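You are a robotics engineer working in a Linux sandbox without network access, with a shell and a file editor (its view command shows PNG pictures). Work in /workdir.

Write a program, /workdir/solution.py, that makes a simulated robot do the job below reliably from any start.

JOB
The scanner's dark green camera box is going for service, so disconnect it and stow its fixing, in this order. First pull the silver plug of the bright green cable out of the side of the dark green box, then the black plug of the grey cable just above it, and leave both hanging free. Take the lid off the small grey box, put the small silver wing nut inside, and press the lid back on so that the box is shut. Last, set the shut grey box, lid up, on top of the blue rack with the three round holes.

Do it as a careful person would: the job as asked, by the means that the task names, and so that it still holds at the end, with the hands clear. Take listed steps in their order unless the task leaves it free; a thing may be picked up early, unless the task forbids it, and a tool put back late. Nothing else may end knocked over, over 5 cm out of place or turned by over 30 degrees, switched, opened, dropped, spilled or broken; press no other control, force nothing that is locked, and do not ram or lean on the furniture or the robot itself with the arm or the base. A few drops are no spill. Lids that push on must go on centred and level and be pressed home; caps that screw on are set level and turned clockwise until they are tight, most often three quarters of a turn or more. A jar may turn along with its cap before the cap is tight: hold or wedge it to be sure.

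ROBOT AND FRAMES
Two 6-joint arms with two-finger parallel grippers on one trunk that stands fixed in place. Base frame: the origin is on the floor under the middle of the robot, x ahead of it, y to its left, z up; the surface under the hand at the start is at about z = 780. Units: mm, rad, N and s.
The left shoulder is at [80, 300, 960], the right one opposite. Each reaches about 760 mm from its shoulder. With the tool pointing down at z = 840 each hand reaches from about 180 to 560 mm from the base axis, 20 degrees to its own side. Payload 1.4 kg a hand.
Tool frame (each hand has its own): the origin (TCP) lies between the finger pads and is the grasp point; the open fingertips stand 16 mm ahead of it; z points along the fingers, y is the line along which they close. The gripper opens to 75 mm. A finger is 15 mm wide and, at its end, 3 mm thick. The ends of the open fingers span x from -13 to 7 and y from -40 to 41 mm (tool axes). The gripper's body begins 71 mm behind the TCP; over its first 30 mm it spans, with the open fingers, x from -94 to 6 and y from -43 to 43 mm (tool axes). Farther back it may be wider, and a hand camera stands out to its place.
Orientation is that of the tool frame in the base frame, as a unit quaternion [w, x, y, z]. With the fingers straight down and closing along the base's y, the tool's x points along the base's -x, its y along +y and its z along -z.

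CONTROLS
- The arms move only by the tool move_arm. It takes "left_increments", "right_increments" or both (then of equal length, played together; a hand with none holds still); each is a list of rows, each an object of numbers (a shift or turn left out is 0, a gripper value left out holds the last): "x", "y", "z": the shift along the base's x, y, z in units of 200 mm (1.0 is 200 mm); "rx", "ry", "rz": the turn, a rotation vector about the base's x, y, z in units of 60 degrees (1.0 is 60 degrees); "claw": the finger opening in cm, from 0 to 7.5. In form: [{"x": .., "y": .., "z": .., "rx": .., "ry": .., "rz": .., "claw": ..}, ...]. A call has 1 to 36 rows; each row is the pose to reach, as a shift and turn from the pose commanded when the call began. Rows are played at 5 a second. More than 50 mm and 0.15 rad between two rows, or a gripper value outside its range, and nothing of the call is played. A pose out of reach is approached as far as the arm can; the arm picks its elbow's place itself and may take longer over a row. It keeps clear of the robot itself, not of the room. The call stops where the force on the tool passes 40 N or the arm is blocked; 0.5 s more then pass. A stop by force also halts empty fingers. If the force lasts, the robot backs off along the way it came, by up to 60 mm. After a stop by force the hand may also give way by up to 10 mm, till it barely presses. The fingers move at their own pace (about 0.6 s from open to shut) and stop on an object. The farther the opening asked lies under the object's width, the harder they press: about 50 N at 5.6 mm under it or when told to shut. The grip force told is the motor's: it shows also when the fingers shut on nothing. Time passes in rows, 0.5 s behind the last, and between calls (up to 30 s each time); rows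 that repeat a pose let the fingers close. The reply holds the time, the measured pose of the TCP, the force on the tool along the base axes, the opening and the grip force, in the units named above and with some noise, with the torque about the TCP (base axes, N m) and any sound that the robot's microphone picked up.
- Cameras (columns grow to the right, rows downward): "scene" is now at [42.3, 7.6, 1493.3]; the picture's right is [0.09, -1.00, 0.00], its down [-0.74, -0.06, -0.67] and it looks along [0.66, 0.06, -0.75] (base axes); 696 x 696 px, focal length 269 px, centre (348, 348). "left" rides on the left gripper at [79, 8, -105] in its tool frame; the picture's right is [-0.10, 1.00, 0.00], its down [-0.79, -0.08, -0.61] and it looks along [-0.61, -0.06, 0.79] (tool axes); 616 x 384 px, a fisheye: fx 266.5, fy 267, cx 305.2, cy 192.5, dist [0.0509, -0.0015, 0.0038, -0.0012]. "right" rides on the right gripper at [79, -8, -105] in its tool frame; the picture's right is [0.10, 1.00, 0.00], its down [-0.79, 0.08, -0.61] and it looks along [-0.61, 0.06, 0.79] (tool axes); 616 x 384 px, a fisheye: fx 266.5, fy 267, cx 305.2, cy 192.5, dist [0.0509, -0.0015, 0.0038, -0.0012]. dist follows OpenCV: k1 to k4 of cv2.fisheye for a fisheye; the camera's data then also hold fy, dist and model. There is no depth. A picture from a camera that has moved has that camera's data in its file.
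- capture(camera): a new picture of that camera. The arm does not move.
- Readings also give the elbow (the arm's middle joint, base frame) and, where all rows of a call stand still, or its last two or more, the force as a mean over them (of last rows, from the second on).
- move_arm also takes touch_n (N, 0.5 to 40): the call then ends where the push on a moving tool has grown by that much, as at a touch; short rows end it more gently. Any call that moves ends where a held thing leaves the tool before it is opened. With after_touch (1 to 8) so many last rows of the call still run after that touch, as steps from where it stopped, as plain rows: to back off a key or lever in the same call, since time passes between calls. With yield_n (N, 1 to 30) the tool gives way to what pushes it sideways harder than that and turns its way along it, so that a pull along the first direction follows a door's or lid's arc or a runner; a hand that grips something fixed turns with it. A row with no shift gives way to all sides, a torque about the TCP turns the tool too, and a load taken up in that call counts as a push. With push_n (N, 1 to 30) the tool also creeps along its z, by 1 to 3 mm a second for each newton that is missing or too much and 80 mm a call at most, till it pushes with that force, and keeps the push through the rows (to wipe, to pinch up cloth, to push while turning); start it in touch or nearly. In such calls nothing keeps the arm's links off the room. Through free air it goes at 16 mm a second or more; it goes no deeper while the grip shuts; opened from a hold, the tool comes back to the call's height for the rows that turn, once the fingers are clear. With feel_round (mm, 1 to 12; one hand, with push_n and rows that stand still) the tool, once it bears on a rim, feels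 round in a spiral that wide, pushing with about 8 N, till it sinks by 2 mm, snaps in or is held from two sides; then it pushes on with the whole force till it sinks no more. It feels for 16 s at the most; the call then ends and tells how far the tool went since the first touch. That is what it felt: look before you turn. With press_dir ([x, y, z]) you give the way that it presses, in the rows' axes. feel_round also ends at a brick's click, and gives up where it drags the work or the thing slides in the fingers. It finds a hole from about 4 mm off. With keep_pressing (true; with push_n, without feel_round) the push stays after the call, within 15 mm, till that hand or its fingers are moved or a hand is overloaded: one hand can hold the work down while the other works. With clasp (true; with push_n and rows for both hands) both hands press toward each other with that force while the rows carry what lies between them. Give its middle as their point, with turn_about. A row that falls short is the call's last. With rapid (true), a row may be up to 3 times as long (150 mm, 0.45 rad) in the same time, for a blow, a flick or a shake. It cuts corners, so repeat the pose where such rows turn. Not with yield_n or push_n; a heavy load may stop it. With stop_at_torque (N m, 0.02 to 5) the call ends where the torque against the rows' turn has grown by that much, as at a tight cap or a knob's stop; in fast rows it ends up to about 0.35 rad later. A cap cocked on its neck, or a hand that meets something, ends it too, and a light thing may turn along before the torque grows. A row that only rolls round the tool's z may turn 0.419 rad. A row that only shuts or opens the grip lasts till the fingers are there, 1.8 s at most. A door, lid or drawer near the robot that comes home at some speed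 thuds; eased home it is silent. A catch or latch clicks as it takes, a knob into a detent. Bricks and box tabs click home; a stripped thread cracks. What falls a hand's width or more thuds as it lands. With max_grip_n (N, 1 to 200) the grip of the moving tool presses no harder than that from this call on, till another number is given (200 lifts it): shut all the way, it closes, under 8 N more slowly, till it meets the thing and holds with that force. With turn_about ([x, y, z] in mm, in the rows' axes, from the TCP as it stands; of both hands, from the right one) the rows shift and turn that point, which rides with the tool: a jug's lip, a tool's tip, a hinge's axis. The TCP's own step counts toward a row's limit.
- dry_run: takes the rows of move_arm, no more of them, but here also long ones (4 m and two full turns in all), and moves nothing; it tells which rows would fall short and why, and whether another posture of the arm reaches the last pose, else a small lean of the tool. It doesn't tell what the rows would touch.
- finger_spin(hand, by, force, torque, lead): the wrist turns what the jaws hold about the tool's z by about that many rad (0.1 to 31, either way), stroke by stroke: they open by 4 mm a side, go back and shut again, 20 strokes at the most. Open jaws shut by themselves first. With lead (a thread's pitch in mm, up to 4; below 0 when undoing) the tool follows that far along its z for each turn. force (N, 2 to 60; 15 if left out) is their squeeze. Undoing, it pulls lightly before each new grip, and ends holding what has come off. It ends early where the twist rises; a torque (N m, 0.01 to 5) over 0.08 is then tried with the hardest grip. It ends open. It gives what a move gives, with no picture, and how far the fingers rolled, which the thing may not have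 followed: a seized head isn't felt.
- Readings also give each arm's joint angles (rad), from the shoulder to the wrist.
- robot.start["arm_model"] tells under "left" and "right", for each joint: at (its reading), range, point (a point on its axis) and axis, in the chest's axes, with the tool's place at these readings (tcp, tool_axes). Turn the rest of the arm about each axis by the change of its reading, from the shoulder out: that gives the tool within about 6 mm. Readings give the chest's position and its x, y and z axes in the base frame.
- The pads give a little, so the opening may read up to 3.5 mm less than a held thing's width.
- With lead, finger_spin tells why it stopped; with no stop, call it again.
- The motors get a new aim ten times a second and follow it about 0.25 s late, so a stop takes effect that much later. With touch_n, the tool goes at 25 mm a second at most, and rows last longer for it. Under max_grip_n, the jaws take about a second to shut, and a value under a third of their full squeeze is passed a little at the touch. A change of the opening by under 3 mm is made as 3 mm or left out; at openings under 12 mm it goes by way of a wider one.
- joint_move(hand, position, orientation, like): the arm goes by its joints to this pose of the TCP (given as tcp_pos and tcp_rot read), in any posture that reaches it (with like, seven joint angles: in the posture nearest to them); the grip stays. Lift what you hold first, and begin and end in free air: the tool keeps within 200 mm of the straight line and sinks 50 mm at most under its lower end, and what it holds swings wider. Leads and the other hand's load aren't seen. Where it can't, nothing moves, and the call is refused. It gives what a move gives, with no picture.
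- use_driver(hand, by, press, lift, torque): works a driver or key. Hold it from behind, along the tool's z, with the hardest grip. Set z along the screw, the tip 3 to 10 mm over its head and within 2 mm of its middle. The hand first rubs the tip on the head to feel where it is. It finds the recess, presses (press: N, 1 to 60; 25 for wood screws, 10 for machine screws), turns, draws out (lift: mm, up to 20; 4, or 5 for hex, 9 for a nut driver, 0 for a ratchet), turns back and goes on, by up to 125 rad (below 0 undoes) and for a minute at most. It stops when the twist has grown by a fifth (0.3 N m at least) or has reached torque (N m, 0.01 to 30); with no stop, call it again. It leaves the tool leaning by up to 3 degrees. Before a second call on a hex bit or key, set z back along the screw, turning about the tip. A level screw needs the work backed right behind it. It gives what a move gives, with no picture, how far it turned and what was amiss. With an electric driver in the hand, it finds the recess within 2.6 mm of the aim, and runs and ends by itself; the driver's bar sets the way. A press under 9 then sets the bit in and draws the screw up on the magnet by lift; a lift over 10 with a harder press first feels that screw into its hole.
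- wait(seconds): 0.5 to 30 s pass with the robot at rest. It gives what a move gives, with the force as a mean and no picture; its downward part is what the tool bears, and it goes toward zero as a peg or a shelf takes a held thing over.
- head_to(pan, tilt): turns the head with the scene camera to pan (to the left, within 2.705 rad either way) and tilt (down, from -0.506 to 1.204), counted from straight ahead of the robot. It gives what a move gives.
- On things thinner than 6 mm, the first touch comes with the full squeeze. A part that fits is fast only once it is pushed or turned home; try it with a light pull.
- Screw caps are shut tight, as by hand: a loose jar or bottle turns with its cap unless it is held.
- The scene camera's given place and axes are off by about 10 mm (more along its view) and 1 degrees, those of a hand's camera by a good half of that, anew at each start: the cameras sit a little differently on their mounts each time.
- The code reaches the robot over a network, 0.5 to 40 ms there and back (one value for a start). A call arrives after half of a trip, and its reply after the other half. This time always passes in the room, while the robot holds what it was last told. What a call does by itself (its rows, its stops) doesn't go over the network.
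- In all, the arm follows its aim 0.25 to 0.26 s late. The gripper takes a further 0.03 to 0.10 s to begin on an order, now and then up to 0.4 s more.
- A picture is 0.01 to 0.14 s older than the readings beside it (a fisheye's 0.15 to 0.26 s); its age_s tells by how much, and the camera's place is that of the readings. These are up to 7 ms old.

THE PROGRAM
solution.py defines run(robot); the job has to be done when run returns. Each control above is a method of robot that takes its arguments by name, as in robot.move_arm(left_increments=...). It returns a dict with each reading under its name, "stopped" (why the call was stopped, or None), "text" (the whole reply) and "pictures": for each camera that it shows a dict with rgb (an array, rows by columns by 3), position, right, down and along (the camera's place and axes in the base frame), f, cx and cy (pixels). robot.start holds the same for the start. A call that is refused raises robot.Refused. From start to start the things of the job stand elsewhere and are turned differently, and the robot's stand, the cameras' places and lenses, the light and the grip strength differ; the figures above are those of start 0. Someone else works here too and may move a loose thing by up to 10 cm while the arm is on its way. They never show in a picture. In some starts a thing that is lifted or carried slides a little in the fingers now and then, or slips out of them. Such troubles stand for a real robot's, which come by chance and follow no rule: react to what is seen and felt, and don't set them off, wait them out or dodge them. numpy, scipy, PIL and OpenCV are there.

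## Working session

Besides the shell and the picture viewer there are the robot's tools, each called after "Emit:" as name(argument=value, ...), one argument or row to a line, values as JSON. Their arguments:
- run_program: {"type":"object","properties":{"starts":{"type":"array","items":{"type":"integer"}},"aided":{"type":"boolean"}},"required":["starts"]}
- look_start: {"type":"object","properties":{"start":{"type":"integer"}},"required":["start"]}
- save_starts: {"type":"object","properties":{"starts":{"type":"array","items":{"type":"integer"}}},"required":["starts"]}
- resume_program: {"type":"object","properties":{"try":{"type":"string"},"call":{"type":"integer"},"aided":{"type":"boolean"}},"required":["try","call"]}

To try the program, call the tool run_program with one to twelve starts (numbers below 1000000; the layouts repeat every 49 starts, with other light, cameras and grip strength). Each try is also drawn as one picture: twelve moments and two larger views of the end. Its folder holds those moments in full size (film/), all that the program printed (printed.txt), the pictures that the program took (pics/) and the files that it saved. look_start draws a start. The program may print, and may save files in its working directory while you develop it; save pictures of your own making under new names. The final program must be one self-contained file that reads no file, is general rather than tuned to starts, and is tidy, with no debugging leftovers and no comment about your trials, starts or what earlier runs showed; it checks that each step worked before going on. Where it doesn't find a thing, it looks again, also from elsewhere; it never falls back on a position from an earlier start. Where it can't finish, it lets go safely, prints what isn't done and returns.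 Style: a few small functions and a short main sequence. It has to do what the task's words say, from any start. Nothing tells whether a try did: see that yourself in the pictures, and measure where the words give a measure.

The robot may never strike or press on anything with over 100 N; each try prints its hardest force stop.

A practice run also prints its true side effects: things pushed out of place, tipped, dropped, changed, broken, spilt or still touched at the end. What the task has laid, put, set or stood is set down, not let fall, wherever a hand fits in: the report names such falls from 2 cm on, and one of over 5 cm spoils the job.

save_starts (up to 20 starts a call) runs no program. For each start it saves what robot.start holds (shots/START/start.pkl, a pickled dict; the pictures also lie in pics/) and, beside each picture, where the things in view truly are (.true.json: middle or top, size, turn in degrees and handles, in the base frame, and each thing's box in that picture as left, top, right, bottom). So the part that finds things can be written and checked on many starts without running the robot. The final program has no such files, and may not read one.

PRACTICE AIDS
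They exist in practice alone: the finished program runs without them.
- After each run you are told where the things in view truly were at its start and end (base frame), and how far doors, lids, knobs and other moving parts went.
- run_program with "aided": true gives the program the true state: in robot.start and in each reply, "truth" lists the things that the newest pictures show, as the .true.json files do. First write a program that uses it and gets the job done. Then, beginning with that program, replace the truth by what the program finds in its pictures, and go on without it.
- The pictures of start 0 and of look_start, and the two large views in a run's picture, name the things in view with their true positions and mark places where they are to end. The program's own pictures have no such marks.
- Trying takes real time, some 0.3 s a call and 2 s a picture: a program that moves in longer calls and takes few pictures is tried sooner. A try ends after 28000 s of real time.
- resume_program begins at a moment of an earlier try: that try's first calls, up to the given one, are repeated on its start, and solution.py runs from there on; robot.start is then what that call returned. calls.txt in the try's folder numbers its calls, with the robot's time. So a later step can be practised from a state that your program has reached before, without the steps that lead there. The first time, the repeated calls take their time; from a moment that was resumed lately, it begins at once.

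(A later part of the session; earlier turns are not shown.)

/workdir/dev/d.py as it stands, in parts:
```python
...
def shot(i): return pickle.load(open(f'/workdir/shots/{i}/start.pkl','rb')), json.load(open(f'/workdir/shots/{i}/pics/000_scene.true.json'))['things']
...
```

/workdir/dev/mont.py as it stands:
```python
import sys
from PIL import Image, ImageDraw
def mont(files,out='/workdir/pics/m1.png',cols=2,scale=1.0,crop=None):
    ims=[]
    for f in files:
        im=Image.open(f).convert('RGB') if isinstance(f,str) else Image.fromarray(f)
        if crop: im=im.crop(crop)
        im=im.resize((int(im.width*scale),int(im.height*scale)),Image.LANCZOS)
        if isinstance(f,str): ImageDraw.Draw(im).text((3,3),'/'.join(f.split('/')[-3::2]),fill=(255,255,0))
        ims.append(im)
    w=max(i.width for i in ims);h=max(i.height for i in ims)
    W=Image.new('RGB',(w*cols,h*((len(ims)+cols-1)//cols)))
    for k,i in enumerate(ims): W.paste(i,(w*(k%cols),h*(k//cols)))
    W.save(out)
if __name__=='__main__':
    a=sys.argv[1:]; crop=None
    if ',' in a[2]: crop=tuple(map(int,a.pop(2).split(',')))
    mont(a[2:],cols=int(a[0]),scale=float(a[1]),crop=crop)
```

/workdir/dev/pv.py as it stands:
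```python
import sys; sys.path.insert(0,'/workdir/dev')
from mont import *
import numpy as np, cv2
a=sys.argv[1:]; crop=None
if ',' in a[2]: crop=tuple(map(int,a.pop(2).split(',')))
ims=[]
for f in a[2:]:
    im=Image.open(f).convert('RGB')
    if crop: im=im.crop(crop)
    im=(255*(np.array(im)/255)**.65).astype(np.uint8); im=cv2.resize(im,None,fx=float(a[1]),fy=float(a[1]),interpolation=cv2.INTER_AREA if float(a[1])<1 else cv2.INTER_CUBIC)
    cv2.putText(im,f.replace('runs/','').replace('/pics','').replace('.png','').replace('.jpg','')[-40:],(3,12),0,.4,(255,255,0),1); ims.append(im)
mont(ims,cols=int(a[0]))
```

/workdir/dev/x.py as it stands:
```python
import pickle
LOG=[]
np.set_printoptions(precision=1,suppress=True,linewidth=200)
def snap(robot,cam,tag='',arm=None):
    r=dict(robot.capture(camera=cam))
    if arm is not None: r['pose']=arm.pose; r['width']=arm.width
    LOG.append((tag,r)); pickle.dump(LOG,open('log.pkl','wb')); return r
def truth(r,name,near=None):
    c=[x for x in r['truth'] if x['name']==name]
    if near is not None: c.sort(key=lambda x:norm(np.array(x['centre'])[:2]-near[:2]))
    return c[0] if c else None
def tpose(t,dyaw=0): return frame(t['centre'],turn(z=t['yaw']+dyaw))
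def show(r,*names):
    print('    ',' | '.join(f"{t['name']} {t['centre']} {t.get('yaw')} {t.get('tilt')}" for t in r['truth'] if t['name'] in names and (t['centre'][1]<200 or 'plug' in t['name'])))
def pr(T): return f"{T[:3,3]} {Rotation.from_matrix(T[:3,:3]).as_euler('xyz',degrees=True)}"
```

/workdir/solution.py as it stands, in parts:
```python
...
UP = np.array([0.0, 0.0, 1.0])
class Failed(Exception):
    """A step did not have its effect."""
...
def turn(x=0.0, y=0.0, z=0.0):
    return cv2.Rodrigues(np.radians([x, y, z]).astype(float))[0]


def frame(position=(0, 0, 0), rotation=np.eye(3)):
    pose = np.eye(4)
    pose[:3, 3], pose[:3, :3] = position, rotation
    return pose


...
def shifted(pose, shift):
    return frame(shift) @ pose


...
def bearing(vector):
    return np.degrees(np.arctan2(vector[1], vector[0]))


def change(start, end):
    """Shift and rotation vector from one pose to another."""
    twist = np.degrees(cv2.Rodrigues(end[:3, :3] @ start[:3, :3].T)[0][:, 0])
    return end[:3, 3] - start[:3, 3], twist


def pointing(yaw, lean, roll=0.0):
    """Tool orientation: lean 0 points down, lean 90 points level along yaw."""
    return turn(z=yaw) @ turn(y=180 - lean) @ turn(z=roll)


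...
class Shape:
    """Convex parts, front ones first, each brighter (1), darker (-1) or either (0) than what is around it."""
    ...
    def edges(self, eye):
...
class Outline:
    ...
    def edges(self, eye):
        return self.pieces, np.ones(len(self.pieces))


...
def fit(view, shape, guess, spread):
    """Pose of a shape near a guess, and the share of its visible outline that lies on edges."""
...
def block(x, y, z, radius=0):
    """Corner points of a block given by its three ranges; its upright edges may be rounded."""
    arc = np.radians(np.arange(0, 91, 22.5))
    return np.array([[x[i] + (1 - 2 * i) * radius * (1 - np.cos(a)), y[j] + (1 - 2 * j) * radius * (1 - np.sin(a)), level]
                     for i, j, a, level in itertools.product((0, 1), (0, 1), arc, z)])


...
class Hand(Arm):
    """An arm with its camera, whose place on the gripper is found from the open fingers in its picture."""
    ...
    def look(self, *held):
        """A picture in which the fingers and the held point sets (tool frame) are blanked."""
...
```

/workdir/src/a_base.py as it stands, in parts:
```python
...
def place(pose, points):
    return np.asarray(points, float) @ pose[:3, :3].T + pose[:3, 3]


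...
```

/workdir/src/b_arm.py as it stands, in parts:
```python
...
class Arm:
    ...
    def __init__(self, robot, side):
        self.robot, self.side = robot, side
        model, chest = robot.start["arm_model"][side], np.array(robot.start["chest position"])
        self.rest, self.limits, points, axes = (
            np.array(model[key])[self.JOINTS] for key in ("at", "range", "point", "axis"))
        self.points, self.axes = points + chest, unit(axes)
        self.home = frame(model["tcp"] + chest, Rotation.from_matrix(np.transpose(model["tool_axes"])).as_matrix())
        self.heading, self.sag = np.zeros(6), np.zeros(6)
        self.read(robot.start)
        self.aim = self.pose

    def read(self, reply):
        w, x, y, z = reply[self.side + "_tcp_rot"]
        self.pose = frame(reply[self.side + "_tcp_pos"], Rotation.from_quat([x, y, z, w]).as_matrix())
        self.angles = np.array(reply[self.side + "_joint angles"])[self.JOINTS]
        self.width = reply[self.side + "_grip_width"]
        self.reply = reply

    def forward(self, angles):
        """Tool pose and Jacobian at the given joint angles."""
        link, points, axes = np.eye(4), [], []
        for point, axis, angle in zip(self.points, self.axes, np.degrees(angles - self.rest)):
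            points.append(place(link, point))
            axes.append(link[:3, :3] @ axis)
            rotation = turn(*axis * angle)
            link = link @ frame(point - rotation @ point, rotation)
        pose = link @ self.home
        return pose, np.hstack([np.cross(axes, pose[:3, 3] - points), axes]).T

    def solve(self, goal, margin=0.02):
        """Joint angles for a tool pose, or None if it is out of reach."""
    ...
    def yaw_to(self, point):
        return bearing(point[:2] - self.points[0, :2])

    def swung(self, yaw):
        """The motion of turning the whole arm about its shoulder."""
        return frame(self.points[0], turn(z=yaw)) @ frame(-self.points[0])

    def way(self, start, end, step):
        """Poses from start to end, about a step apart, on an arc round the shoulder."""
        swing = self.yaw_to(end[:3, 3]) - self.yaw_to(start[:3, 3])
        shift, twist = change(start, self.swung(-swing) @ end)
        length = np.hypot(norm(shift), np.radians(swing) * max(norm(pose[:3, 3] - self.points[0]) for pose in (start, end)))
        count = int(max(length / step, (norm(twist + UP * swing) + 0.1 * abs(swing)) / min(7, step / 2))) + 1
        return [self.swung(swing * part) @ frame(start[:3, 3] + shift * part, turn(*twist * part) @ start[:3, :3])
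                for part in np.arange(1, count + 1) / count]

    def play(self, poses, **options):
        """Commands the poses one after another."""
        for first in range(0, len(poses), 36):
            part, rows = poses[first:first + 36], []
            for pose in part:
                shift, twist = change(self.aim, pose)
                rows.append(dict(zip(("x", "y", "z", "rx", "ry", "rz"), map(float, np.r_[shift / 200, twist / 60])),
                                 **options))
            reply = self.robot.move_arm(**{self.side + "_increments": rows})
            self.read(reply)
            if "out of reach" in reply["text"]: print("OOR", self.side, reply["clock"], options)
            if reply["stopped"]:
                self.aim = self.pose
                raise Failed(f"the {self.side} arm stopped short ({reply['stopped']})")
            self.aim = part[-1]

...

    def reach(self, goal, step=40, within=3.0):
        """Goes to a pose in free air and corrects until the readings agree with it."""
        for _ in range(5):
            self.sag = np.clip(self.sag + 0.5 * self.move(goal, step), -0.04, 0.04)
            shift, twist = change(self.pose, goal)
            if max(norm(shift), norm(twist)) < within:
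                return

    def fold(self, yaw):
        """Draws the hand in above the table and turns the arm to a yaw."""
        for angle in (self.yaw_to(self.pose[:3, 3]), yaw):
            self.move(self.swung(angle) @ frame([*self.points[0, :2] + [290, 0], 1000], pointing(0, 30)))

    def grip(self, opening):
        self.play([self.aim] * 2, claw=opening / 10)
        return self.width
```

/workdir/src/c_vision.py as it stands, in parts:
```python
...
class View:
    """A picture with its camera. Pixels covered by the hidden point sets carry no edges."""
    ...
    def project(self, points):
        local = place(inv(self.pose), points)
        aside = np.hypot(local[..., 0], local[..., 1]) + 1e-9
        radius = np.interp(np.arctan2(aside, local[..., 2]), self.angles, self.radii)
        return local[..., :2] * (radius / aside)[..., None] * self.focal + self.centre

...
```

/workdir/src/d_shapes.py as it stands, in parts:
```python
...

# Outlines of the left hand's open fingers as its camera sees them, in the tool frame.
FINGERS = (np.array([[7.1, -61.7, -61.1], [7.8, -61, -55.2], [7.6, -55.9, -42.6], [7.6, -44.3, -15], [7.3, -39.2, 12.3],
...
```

View /workdir/pics/m1.png

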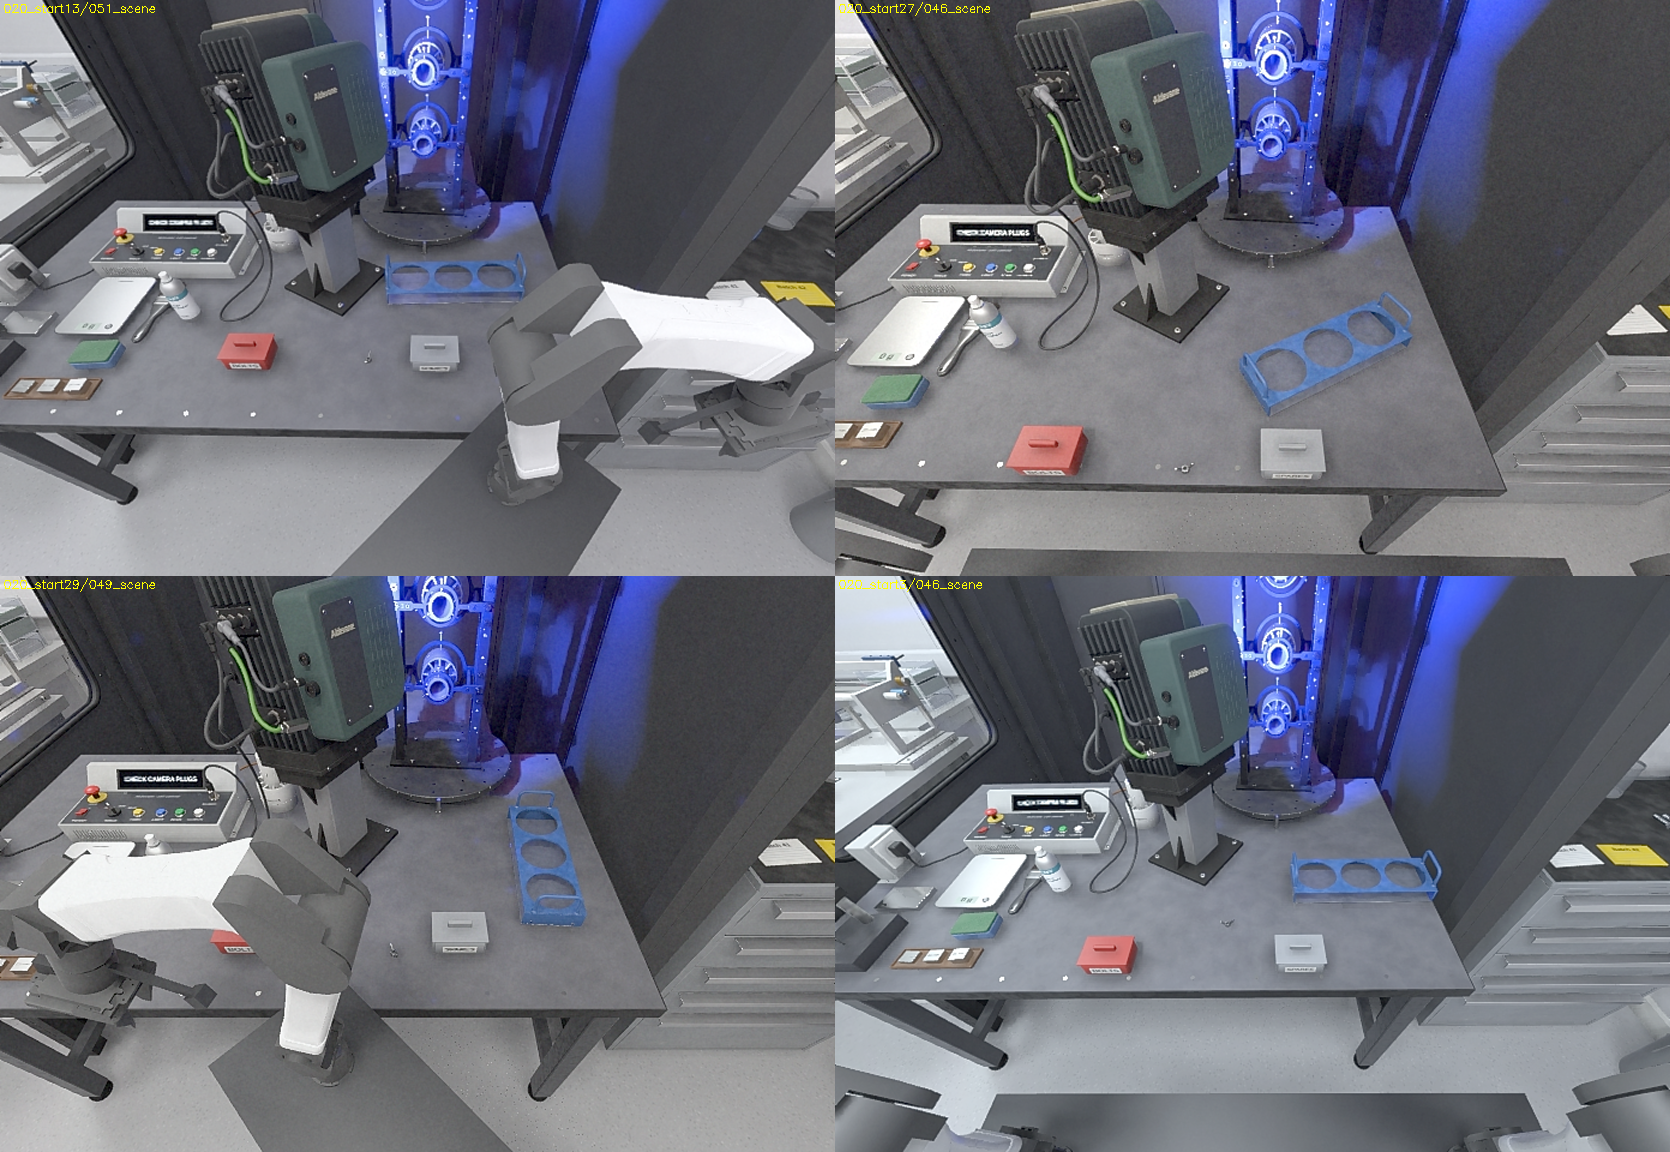

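```bash
cd /workdir; cat >> dev/d.py <<'E'
def loadpic(f):
    from PIL import Image
    p=json.load(open(f.rsplit('.',1)[0]+'.json')); p['rgb']=np.array(Image.open(f).convert('RGB')); return p
def surveys():
    out=[]
    for d in sorted(glob.glob('/workdir/runs/0[12]*/log.pkl')):
        if int(d.split('/')[3][:3])>=15:
            for tag,r in pickle.load(open(d,'rb')):
                if tag=='survey': out.append((d.split('/')[3],r['pictures']['scene'],r['truth']))
    return out+[(f's{i}',shot(i)[0]['pictures']['scene'],shot(i)[1]) for i in range(35)]
E
cat > /tmp/a.py <<'E'
exec(open('/workdir/dev/d.py').read())
ims=[]
for n,p,th in surveys():
    v=View(p); S=tpose(truth({'truth':shot(int(n.split('t')[-1].strip('s')))[1]},'data plug'),120)
    tone=np.log(v.channels['tone']).astype(np.float32)
    rough=cv2.morphologyEx(tone,cv2.MORPH_GRADIENT,np.ones((3,3)))
    col=v.colours['blue']|v.colours['red']
    _,lab=cv2.connectedComponents(cv2.erode(np.uint8((rough<.1)&~col),np.ones((3,3))),connectivity=4)
    seeds=place(S,[(x,y,0) for x in range(-280,0,40) for y in range(-500,100,40)]); seeds[:,2]=780
    u=v.project(seeds).round().astype(int); l=lab[u[:,1],u[:,0]]; bare=lab==np.bincount(l[l>0]).argmax()
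    hull=cv2.fillConvexPoly(np.zeros(bare.shape,np.uint8),cv2.convexHull(np.argwhere(bare)[:,::-1].astype(np.int32)),1)>0
    level=cv2.blur(tone*bare,(91,91))/(cv2.blur(np.float32(bare),(91,91))+1e-6)
    im=(v.rgb).astype(np.uint8); im[bare]=im[bare]*[.6,1,.6]; im[~hull]//=3; im[hull&(tone-level>.22)&~col]=(255,255,0); im[hull&(tone-level<-.22)&~col]=(255,0,255)
    ims.append(im[200:500,80:620])
mont(ims[:7]+ims[15:20],cols=3,scale=1.1)
E
python3 /tmp/a.py
```

```text
(no output)
```

View /workdir/pics/m1.png

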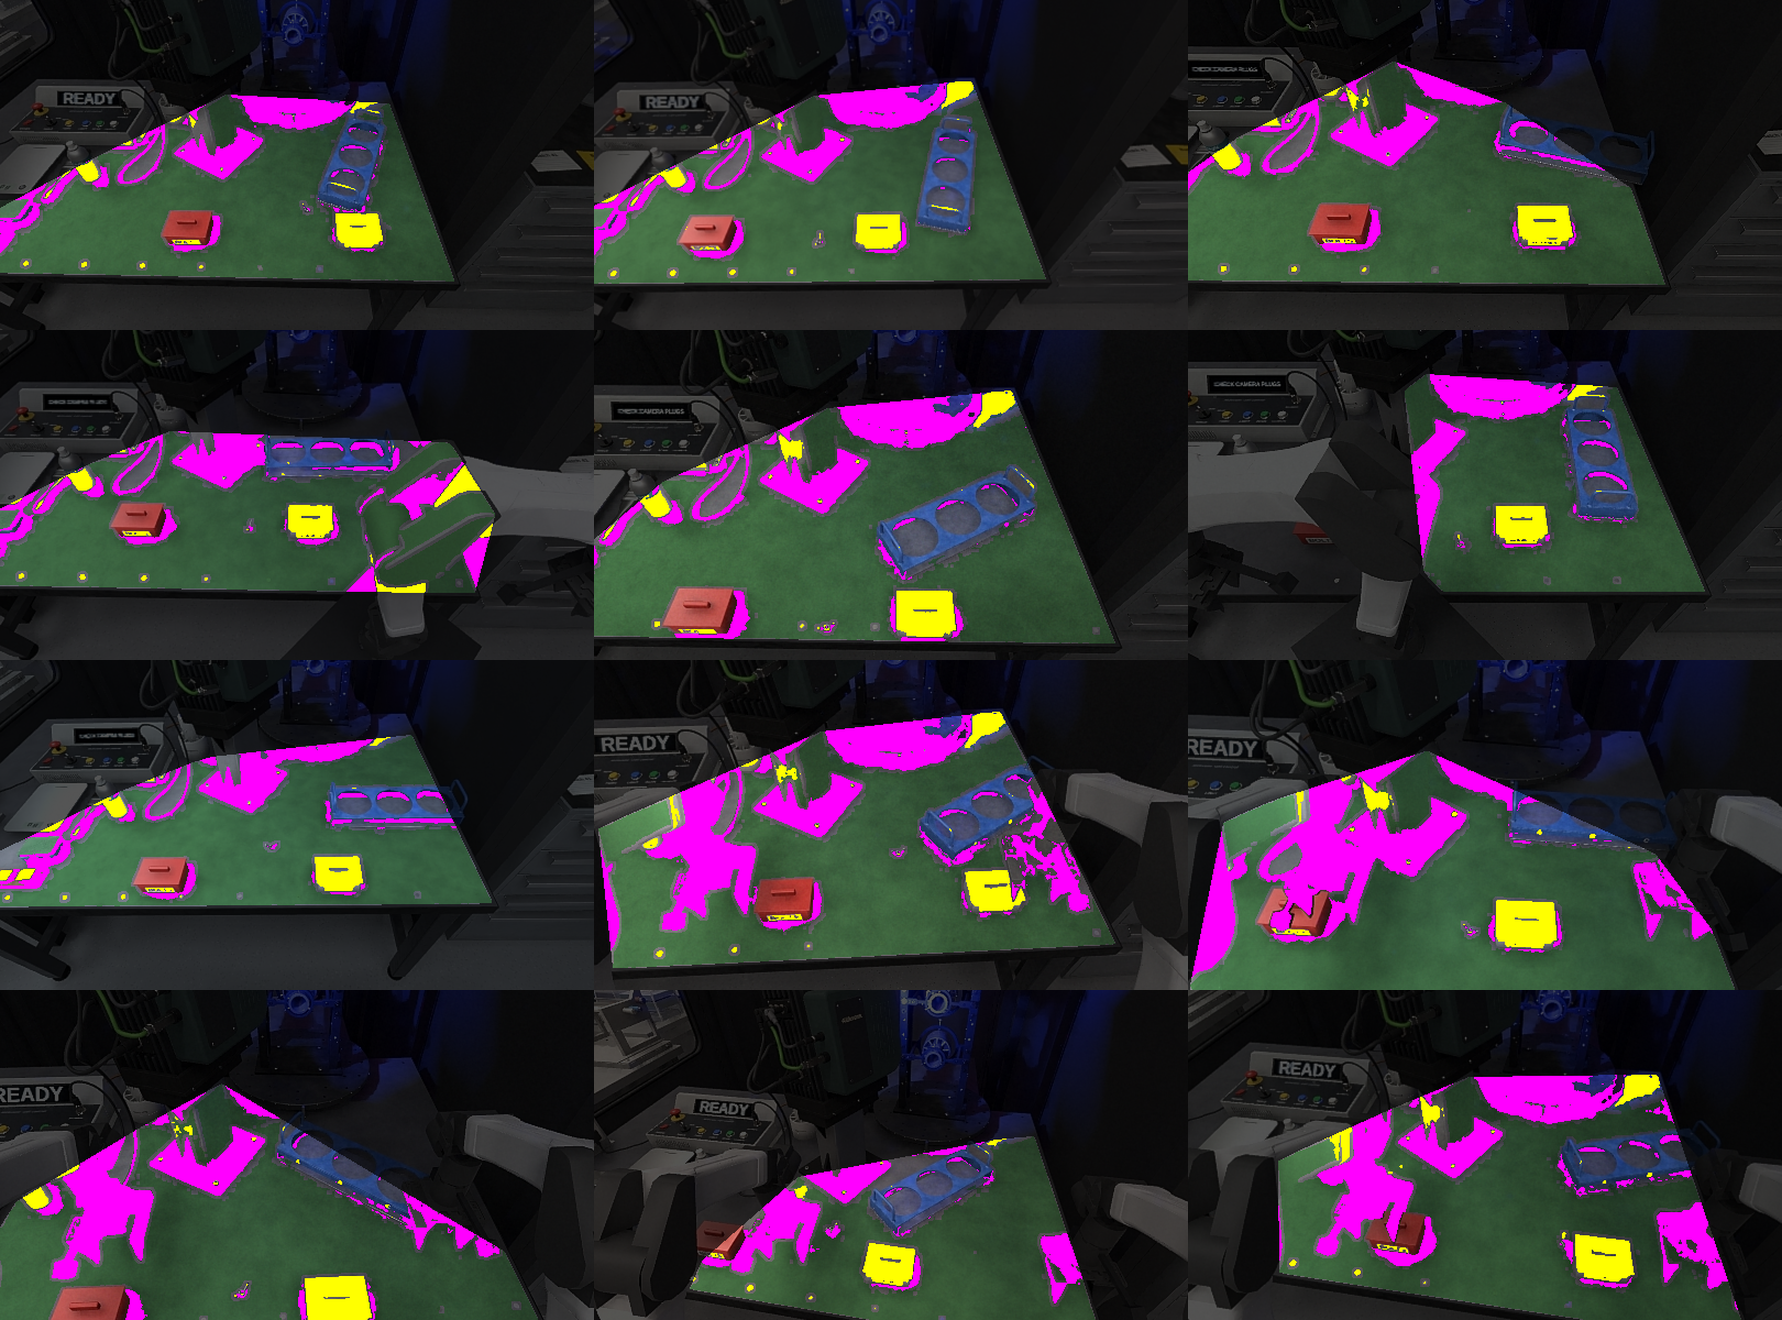

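```bash
cd /workdir; python3 - <<'E'
s=open('src/b_arm.py').read()
s=s.replace('''        self.heading, self.sag = np.zeros(6), np.zeros(6)
''','''        self.heading, self.sag = np.zeros(6), np.zeros(6)
        self.offset, self.skew = np.eye(4), np.eye(4)
''')
s=s.replace('''        self.pose = frame(reply[self.side + "_tcp_pos"], Rotation.from_quat([x, y, z, w]).as_matrix())
''','''        told = frame(reply[self.side + "_tcp_pos"], Rotation.from_quat([x, y, z, w]).as_matrix())
        self.pose = self.offset @ told @ self.skew
''')
s=s.replace("link, points, axes = np.eye(4), [], []","link, points, axes = self.offset, [], []").replace("pose = link @ self.home","pose = link @ self.home @ self.skew")
s=s.replace('''    def forward(''','''    def correct(self, truly):
        """Takes in where the tool truly is, so that later readings and aims allow for the difference."""
        offset = frame(truly[:3, 3] - self.pose[:3, 3])
        skew = frame(rotation=self.pose[:3, :3].T @ truly[:3, :3])
        self.offset, self.skew = offset @ self.offset, self.skew @ skew
        self.pose, self.aim = truly, offset @ self.aim @ skew

    def forward(''')
a=s.index('    def play('); b=s.index('    def reach(')
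s=s[:a]+'''    def aim_for(self, goal, force=(0, 0, 0), at=None):
        """The command that brings the tool to a pose against friction and exerts a force there or at a point."""
        angles = self.solve(goal)
        if angles is None:
            raise Failed(f"a pose is out of the {self.side} arm's reach")
        torque = np.zeros(3) if at is None else np.cross(at - goal[:3, 3], force)
        angles = angles + self.forward(angles)[1].T @ np.r_[force, torque] / self.STIFFNESS
        self.heading = np.where(abs(angles - self.angles) > 0.0015, np.sign(angles - self.angles), self.heading)
        return self.forward(angles + self.heading * self.FRICTION + self.sag)[0]

    def move(self, goal, step=40, force=(0, 0, 0)):
        play({self: self.aim_for(goal, force)}, step)

'''+s[b:]
s=s.replace('''            self.sag = np.clip(self.sag + 0.5 * self.move(goal, step), -0.04, 0.04)
''','''            self.move(goal, step)
            self.sag = np.clip(self.sag + 0.5 * (self.solve(goal) - self.angles), -0.04, 0.04)
''')
a=s.index('    def way('); b=s.index('    def aim_for(')
s=s[:a]+'''    def toward(self, aim, part):
        """The pose at a part of the way to a new aim, on an arc round the shoulder."""
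        swing = self.yaw_to(aim[:3, 3]) - self.yaw_to(self.aim[:3, 3])
        shift, twist = change(self.aim, self.swung(-swing) @ aim)
        return self.swung(swing * part) @ frame(self.aim[:3, 3] + shift * part, turn(*twist * part) @ self.aim[:3, :3])

'''+s[b:]
s=s.replace("self.play([self.aim] * 2, claw=opening / 10)","play({self: self.aim}, claw=opening / 10)")
s+='''def play(aims, step=40, **claw):
    """Moves one or both arms to new aims, by about a step in each row."""
    paces = [change(arm.toward(aim, part), arm.toward(aim, part + 0.1)) for arm, aim in aims.items() for part in (0, 0.9)]
    count = int(10 * max(max(norm(shift) / step, norm(twist) / min(7, step / 2)) for shift, twist in paces)) + 1
    ways = {arm: [arm.toward(aim, row / count) for row in range(1, count + 1)] for arm, aim in aims.items()}
    for first in range(0, count, 36):
        rows = {}
        for arm, way in ways.items():
            steps = [np.concatenate(change(arm.aim, pose)) / np.repeat([200, 60], 3) for pose in way[first:first + 36]]
            rows[arm.side + "_increments"] = [dict(zip(("x", "y", "z", "rx", "ry", "rz"), row.tolist()), **claw) for row in steps]
        reply = arm.robot.move_arm(**rows)
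        if "out of reach" in reply["text"] or "heard" in reply: print("  note", reply["clock"], reply.get("heard"), [k[:22] for k in reply if "out of" in k], claw)
        for arm, way in ways.items():
            arm.read(reply)
            arm.aim = arm.pose if reply["stopped"] else way[:first + 36][-1]
        if reply["stopped"]:
            raise Failed(f"a move was stopped: {reply['stopped']}")


'''
open('src/b_arm.py','w').write(s)
s=open('src/d_shapes.py').read()
s=s.replace('''# Outlines of''','''# The frames of the box and of its lid sit in the middle of the rim, with x along the handle.
PLATE = block((-57, 57), (-39.5, 39.5), (0.5, 3))
WALLS = block((-55, 55), (-37.5, 37.5), (-44.5, 0), 6)
LID = Shape("tone", 3, (PLATE, 1))
SHUT_BOX = Shape("tone", 3, (PLATE, 1), (WALLS, 0))
HELD_BOX = Shape("tone", 3, (WALLS, 0), (PLATE, 0))
OPEN_BOX = Shape("tone", 3, (block((-52.5, 52.5), (-35, 35), (0, 0), 4), -1), (block((-55, 55), (-37.5, 37.5), (0, 0), 6), 1), (WALLS, 0))

# Outlines of''')
open('src/d_shapes.py','w').write(s)
E
cat >> dev/x.py <<'E'
def dump(view,*items,name=[0],text=''):
    im=cv2.resize((255*(view.rgb/255)**.7).astype(np.uint8),None,fx=2,fy=2,interpolation=cv2.INTER_CUBIC)
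    for (sh,T),c in zip(items,((255,0,0),(0,255,0),(255,255,0))):
        for u in (view.project(place(T,sh.edges(place(inv(T),view.pose[:3,3]))[0][:,0]))+.5)*2-.5:
            if np.abs(u).max()<1e4: cv2.circle(im,(int(round(u[0])),int(round(u[1]))),1,c,-1)
    name[0]+=1; cv2.imwrite(f'd{name[0]:02d}{text}.jpg',im[...,::-1])
E
cat > dev/e15.py <<'E'
def upright(p,z): return frame([*p[:2,3],z],turn(z=bearing(p[:3,0])))
def handle(yaw,lean): return frame([0,0,13],pointing(yaw,lean))@frame([0,0,-11])
def see(h,shape,g,sp):
    v=h.look(); T,q=fit(v,shape,g,sp); print('see',h.side,*change(g,T),round(q,2),round(h.certainty,2)); dump(v,(shape,T)); return T
def tips(x,y,psi): return frame([-55+x,y,-30],pointing(psi,67))@frame([0,0,-15])
def run(robot):
    B,A=[Hand(robot,s) for s in('left','right')]
    box=upright(tpose(truth(robot.start,'parts box',np.array([460,-200]))),825)
    for h in (A,B): h.fold(0)
    g=handle(90,20)
    for up,sp in ((60,(10,10,8,3,3,3)),(30,(3,3,3,1,1,1))):
        A.reach(shifted(box@g,UP*up)); T=see(A,SHUT_BOX,box,sp); A.correct(box@inv(T)@A.pose)
    A.reach(box@g,10); print(A.grip(0))
    A.move(shifted(A.pose,UP*40),15); held=inv(A.pose)@see(A,SHUT_BOX,A.pose@inv(g),(2,2,2,2,2,2))
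    box=frame([425,10,883],turn(z=-42)@turn(y=12))
    A.reach(box@inv(held),20)
    for x,sp in ((-70,(10,10,8,3,3,3)),(-28,(3,3,3,1,1,1))):
        B.reach(box@tips(x,9,-10),25); box=A.pose@held; T=see(B,HELD_BOX,box,sp); B.correct(box@inv(T)@B.pose)
    def st(t):
        A.read(B.reply); r=inv(A.pose@held)@B.pose; print(t,'tips',place(r,[0,0,15])+[55,0,30],'yaw,roll',np.degrees([-r[0,1],r[2,1]]),'box',*change(box,A.pose@held),B.width)
    B.reach(box@tips(3,9,-10),8); st('in')
    for psi,x,f in ((-10,3,(0,-3,0)),(-6,4,(1,-3,0)),(-3,6,(1,-3,0)),(0,9,(1,-3,0)),(3,10,(1,-3,0)),(0,10,(3,0,0))):
        B.move(box@tips(x,0,psi),5,box[:3,:3]@f); st(psi); T=see(B,HELD_BOX,A.pose@held,(2,2,2,1,1,1)); print('    seen tips',place(inv(T)@B.pose,[0,0,15])+[55,0,30])
    B.grip(0); st('grip'); A.look()
    pickle.dump([{k:v for k,v in h.__dict__.items() if k not in('robot','reply')} for h in (A,B)]+[held],open('state.pkl','wb'))
E
cat src/*.py dev/x.py dev/e15.py > solution.py
```

```text
(no output)
```

Emit:
run_program(
  starts=[0],
  aided=true,
)

```text
start 0: the program ran to its end; ended at 45 s after 47 calls; force stops 0; side effects: grey box is still touched; grey box/cap is still touched; picture: runs/021_start0/film.png
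truly, at the start (base frame, mm): data plug middle [650.0, 276.0, 1226.0], turned -120.0 degrees; trigger plug middle [659.0, 281.0, 1268.0], turned -120.0 degrees; parts box middle [460.0, -152.0, 802.0], turned -90.0 degrees; wing nut middle [542.0, -19.0, 790.0], turned 50.0 degrees; blue component rack middle [733.0, -178.0, 830.0], turned 160.0 degrees; parts box lid middle [460.0, 298.0, 835.0], turned -90.0 degrees; parts box middle [460.0, 298.0, 802.0], turned -90.0 degrees; parts box lid middle [460.0, -152.0, 835.0], turned -90.0 degrees; black scanner lead middle [762.0, 497.0, 937.0]; black link cable middle [707.0, 439.0, 1161.0]; green data cable middle [654.0, 341.0, 1241.0]; camera box data socket middle [679.0, 259.0, 1226.0], slid to -0.0 (shut 0.0, open 0.0)
truly, at the end (base frame, mm): data plug middle [650.0, 276.0, 1226.0], turned -120.0 degrees; trigger plug middle [659.0, 281.0, 1268.0], turned -120.0 degrees; parts box middle [431.0, -8.0, 850.0], turned -42.0 degrees; wing nut middle [542.0, -19.0, 790.0], turned 50.0 degrees; blue component rack middle [733.0, -178.0, 830.0], turned 160.0 degrees; parts box lid middle [437.0, -9.0, 884.0], turned -43.0 degrees; parts box lid middle [460.0, 298.0, 835.0], turned -90.0 degrees; parts box middle [460.0, 298.0, 802.0], turned -90.0 degrees
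truly, parts that move: camera box data socket slides from 0 (shut) to 0 (open) mm: -0 at the start, -0 to -0 on the way, -0 at the end; camera box trigger socket slides from 0 (shut) to 0 (open) mm: 0 at the start, 0 to 0 on the way, 0 at the end
see right [ 1.4 11.9  3.7] [ 4.2 -0.   0.9] 0.83 0.8
see right [-0.3 -0.5  1.2] [ 0.2 -0.2  0.1] 0.82 0.86
49.1
see right [0.4 0.2 2.1] [-0.1 -0.7 -0.5] 0.93 0.86
see left [  9.9 -22.5 -10.7] [-1.9  1.   0. ] 0.81 0.98
see left [-1.5  5.6 -1. ] [2.  3.  0.1] 0.67 0.98
in tips [-10.    8.7   0.9] yaw,roll [-10.3  -0.7] box [ 7.2 -7.  -2.4] [-1.6 -1.8  0.3] 75.0
-10 tips [-10.3   5.9   1.6] yaw,roll [-11.    0.5] box [ -0.2 -13.3  -3.7] [-2.9 -0.1  0.7] 75.0
see left [-0.9 -2.2  1.7] [ 1.4 -0.7  0.1] 0.51 0.98
    seen tips [-10.6   7.7  -1.1]
-6 tips [-10.4   6.6   2.5] yaw,roll [-9.3  0.7] box [ -0.2 -14.6  -4.3] [-3.1 -0.6  2. ] 75.0
see left [-0.9 -0.3  1.9] [-0.9 -0.3 -1.3] 0.65 0.98
    seen tips [-10.1   6.    1.3]
-3 tips [-12.8   5.6   1.6] yaw,roll [-6.2  1.2] box [  1.9 -16.5  -4.6] [-3.5 -1.   1.9] 74.8
see left [-0.3  0.5  1. ] [-0.1 -0.1  0.1] 0.8 0.98
    seen tips [-12.3   5.6   1. ]
0 tips [-9.3  5.5  1.3] yaw,roll [-1.1  1.3] box [  2.1 -16.8  -4.6] [-3.5 -0.4  0.3] 75.0
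see left [-2.   3.2  1. ] [-0.1  0.7 -1.3] 0.68 0.98
    seen tips [-4.7  3.3  0.1]
  note 38.5 pop [] {}
3 tips [-7.8  4.6  0.6] yaw,roll [1.  1.5] box [  2.1 -16.6  -4.9] [-3.4 -0.6  0.9] 75.0
see left [ 1.2  2.3 -1.5] [0.3 0.1 0.5] 0.8 0.98
    seen tips [-7.3  2.8  0.7]
0 tips [-7.2  7.3  0.2] yaw,roll [1.3 1.5] box [  5.9 -12.9  -3.9] [-2.7 -1.1 -0.2] 75.0
see left [-0.5  5.9  0.1] [1.2 0.9 1.2] 0.69 0.98
    seen tips [-2.   4.5 -0.8]
grip tips [-7.3  6.7 -0.1] yaw,roll [1.4 1.3] box [  6.8 -12.2  -3.6] [-2.5 -1.2 -0.4] 74.1
```

```bash
cd /workdir; python3 dev/mont.py 4 0.7 280,0,960,520 runs/021_start0/d*.jpg
```

```text
(no output)
```

View /workdir/pics/m1.png

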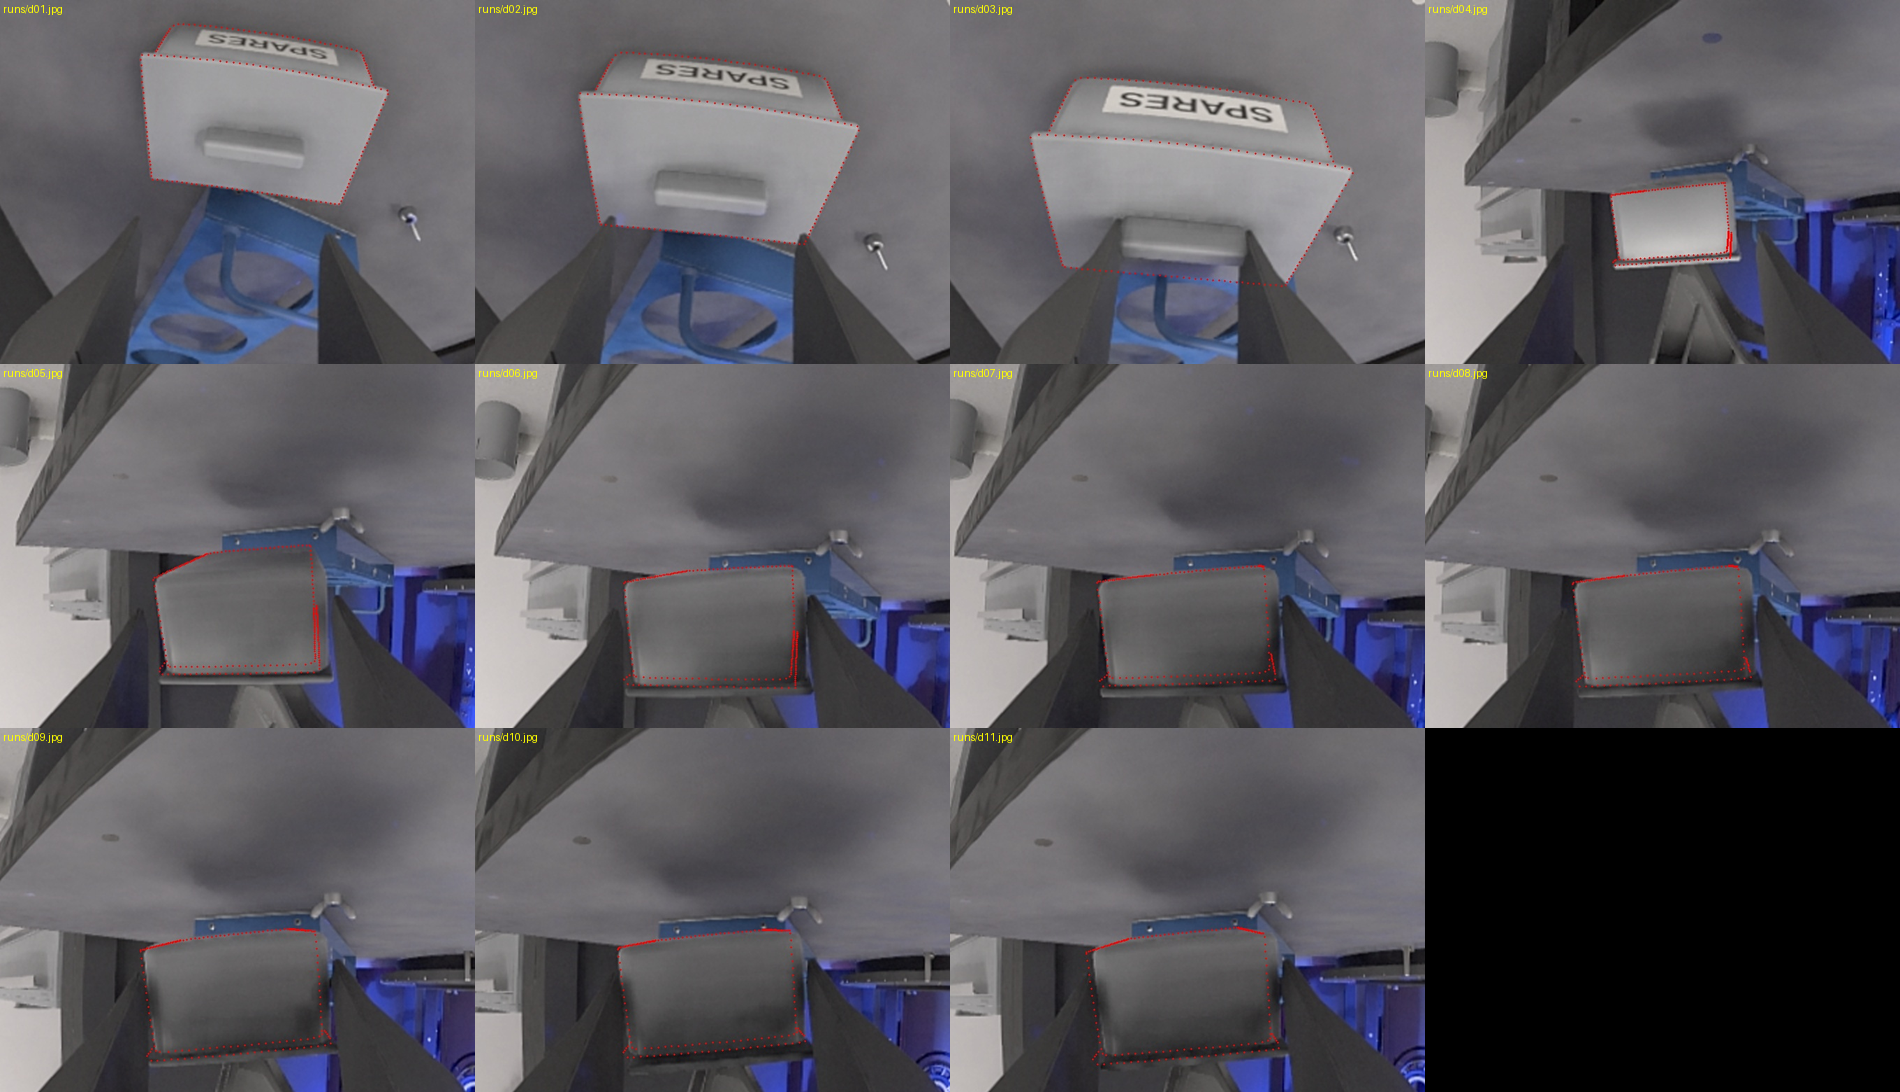

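```bash
cd /workdir; cat >> dev/x.py <<'E'
def restore(robot,path):
    d=pickle.load(open('/workdir/runs/'+path+'/state.pkl','rb')); out=[]
    for x in d:
        if isinstance(x,dict) and 'side' in x:
            h=Hand.__new__(Hand); h.__dict__.update(x); h.robot=robot; out.append(h)
        else: out.append(x)
    return out
def store(*xs): pickle.dump([{k:v for k,v in h.__dict__.items() if k not in('robot','reply')} if isinstance(h,Hand) else h for h in xs],open('state.pkl','wb'))
E
sed '/^def run/,$d' dev/e15.py > dev/h15.py; cat > dev/e16.py <<'E'
def run(robot):
    A,B,held=restore(robot,'021_start0'); N=('parts box','parts box lid')
    show(snap(robot,'right'),*N)
    a,b=A.pose,B.pose; up=(a@held)[:3,2]; at=place(b,[0,0,12])
    for f in range(1,16):
        play({A:A.aim_for(a,up*f,at),B:B.aim_for(b,-up*f,at)},3); d=(change(a,A.pose)[0]-change(b,B.pose)[0])@up
        print(f,change(a,A.pose)[0],change(b,B.pose)[0],B.width)
        if d>15: break
    A.reach(shifted(a,up*40)); show(snap(robot,'right'),*N)
    A.reach(shifted(a,[-60,-130,30]))
    def at(z,lean,back=0): return frame([*b[:2,3],z],turn(z=-42))@frame([-back,0,0],pointing(0,lean))@frame([0,0,-12])
    B.reach(at(835,50),8); show(snap(robot,'left'),*N)
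    for z in (820,805,795,790): B.move(at(z,50),4); print(z,place(B.pose,[0,0,12]),B.width); show(snap(robot,'left'),*N)
    B.grip(75); show(snap(robot,'left'),*N)
    B.move(at(797,50,25),4); show(snap(robot,'left'),*N)
    B.move(at(815,45,40),4); show(snap(robot,'left'),*N)
    store(A,B,held)
E
cat src/*.py dev/x.py dev/h15.py dev/e16.py > solution.py
```

```text
(no output)
```

Emit:
resume_program(
  try="021_start0",
  call=47,
  aided=true,
)

```text
start 0: the program ran to its end; ended at 65 s after 24 calls; force stops 0; side effects: grey box is still touched; grey box/cap is still touched; picture: runs/022_start0/film.png
truly, at the start (base frame, mm): data plug middle [650.0, 276.0, 1226.0], turned -120.0 degrees; trigger plug middle [659.0, 281.0, 1268.0], turned -120.0 degrees; parts box middle [460.0, -152.0, 802.0], turned -90.0 degrees; wing nut middle [542.0, -19.0, 790.0], turned 50.0 degrees; blue component rack middle [733.0, -178.0, 830.0], turned 160.0 degrees; parts box lid middle [460.0, 298.0, 835.0], turned -90.0 degrees; parts box middle [460.0, 298.0, 802.0], turned -90.0 degrees; parts box lid middle [460.0, -152.0, 835.0], turned -90.0 degrees; black scanner lead middle [762.0, 497.0, 937.0]; black link cable middle [707.0, 439.0, 1161.0]; green data cable middle [654.0, 341.0, 1241.0]; camera box data socket middle [679.0, 259.0, 1226.0], slid to -0.0 (shut 0.0, open 0.0)
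truly, at the end (base frame, mm): data plug middle [650.0, 276.0, 1226.0], turned -120.0 degrees; trigger plug middle [659.0, 281.0, 1268.0], turned -120.0 degrees; parts box middle [401.0, 26.0, 810.0], turned -40.0 degrees; wing nut middle [542.0, -19.0, 790.0], turned 50.0 degrees; blue component rack middle [733.0, -178.0, 830.0], turned 160.0 degrees; parts box lid middle [375.0, -136.0, 916.0], turned -43.0 degrees; parts box lid middle [460.0, 298.0, 835.0], turned -90.0 degrees; parts box middle [460.0, 298.0, 802.0], turned -90.0 degrees
truly, parts that move: camera box data socket slides from 0 (shut) to 0 (open) mm: -0 at the start, -0 to -0 on the way, -0 at the end; camera box trigger socket slides from 0 (shut) to 0 (open) mm: 0 at the start, 0 to 0 on the way, 0 at the end
     parts box [431.0, -8.0, 850.0] -42.0 11 | parts box lid [437.0, -9.0, 884.0] -43.0 11
1 [0.2 1.5 2.7] [-5.2  4.7 -9.6] 74.1
2 [4.2 3.9 8.5] [-10.2   8.3 -16.8] 74.1
     parts box [422.0, 1.0, 830.0] -42.0 15 | parts box lid [440.0, -11.0, 922.0] -43.0 11
     parts box [423.0, -2.0, 820.0] -43.0 16 | parts box lid [374.0, -136.0, 915.0] -43.0 13
820 [387.3  51.4 826.9] 74.1
     parts box [431.0, -6.0, 817.0] -43.0 13 | parts box lid [374.0, -136.0, 915.0] -43.0 13
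805 [392.9  44.9 821.9] 74.1
     parts box [439.0, -12.0, 815.0] -43.0 11 | parts box lid [374.0, -136.0, 915.0] -43.0 12
795 [399.4  42.9 818.3] 74.1
     parts box [444.0, -16.0, 813.0] -43.0 9 | parts box lid [374.0, -136.0, 915.0] -43.0 12
790 [400.   39.9 816.5] 74.1
     parts box [446.0, -17.0, 812.0] -43.0 9 | parts box lid [374.0, -136.0, 915.0] -43.0 12
     parts box [439.0, -10.0, 804.0] -41.0 3 | parts box lid [374.0, -136.0, 916.0] -43.0 12
     parts box [414.0, 10.0, 804.0] -40.0 3 | parts box lid [374.0, -136.0, 916.0] -43.0 12
     parts box [401.0, 26.0, 810.0] -40.0 7 | parts box lid [375.0, -136.0, 916.0] -43.0 12
```

```bash
cd /workdir; python3 dev/pv.py 2 2.2 130,0,560,250 $(ls runs/022_start0/pics/*right.png | head -2) $(ls runs/022_start0/pics/*left.png | tail -3 | head -2); grep -h -i "pop\|heard" runs/0[01]*/printed.txt | head; cat runs/007_start0/printed.txt | tail -12 | cut -c1-170
```

```text
21.6 [294.0, 654.2, 1262.8] [5.9, 7.3, 3.6] 12.9 [-1.105, -0.325, 0.0, 1.937, -0.035, 1.536, 1.686] ['heard']
 left t 20.8 cmd [309.8  61.5 919. ] err [ 1.7 -2.7 -1.2] [-0.2 -0.3 -0.1] F [ 4.7 -2.7 -0.8] w 75.0 0.0 None [] []
 right t 22.1 cmd [410. -40. 910.] err [ 7.5 12.  -4.2] [-2.6 -9.2  0.2] F [ 2.1  1.7 -0.2] w 49.3 50.3 None [] []
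     parts box [410.0, -25.0, 853.0] -44.0 17 | parts box lid [416.0, -32.0, 884.0] -44.0 17
 left t 24.6 cmd [353.5  31.5 876.7] err [-4.2  2.2 -5. ] [1.  0.5 0.3] F [-2.9  0.3  1.4] w 75.0 0.1 None [] []
     parts box [410.0, -25.0, 853.0] -44.0 17 | parts box lid [416.0, -32.0, 884.0] -44.0 17
     parts box [410.0, -25.0, 853.0] -44.0 17 | parts box lid [416.0, -32.0, 884.0] -44.0 17
```

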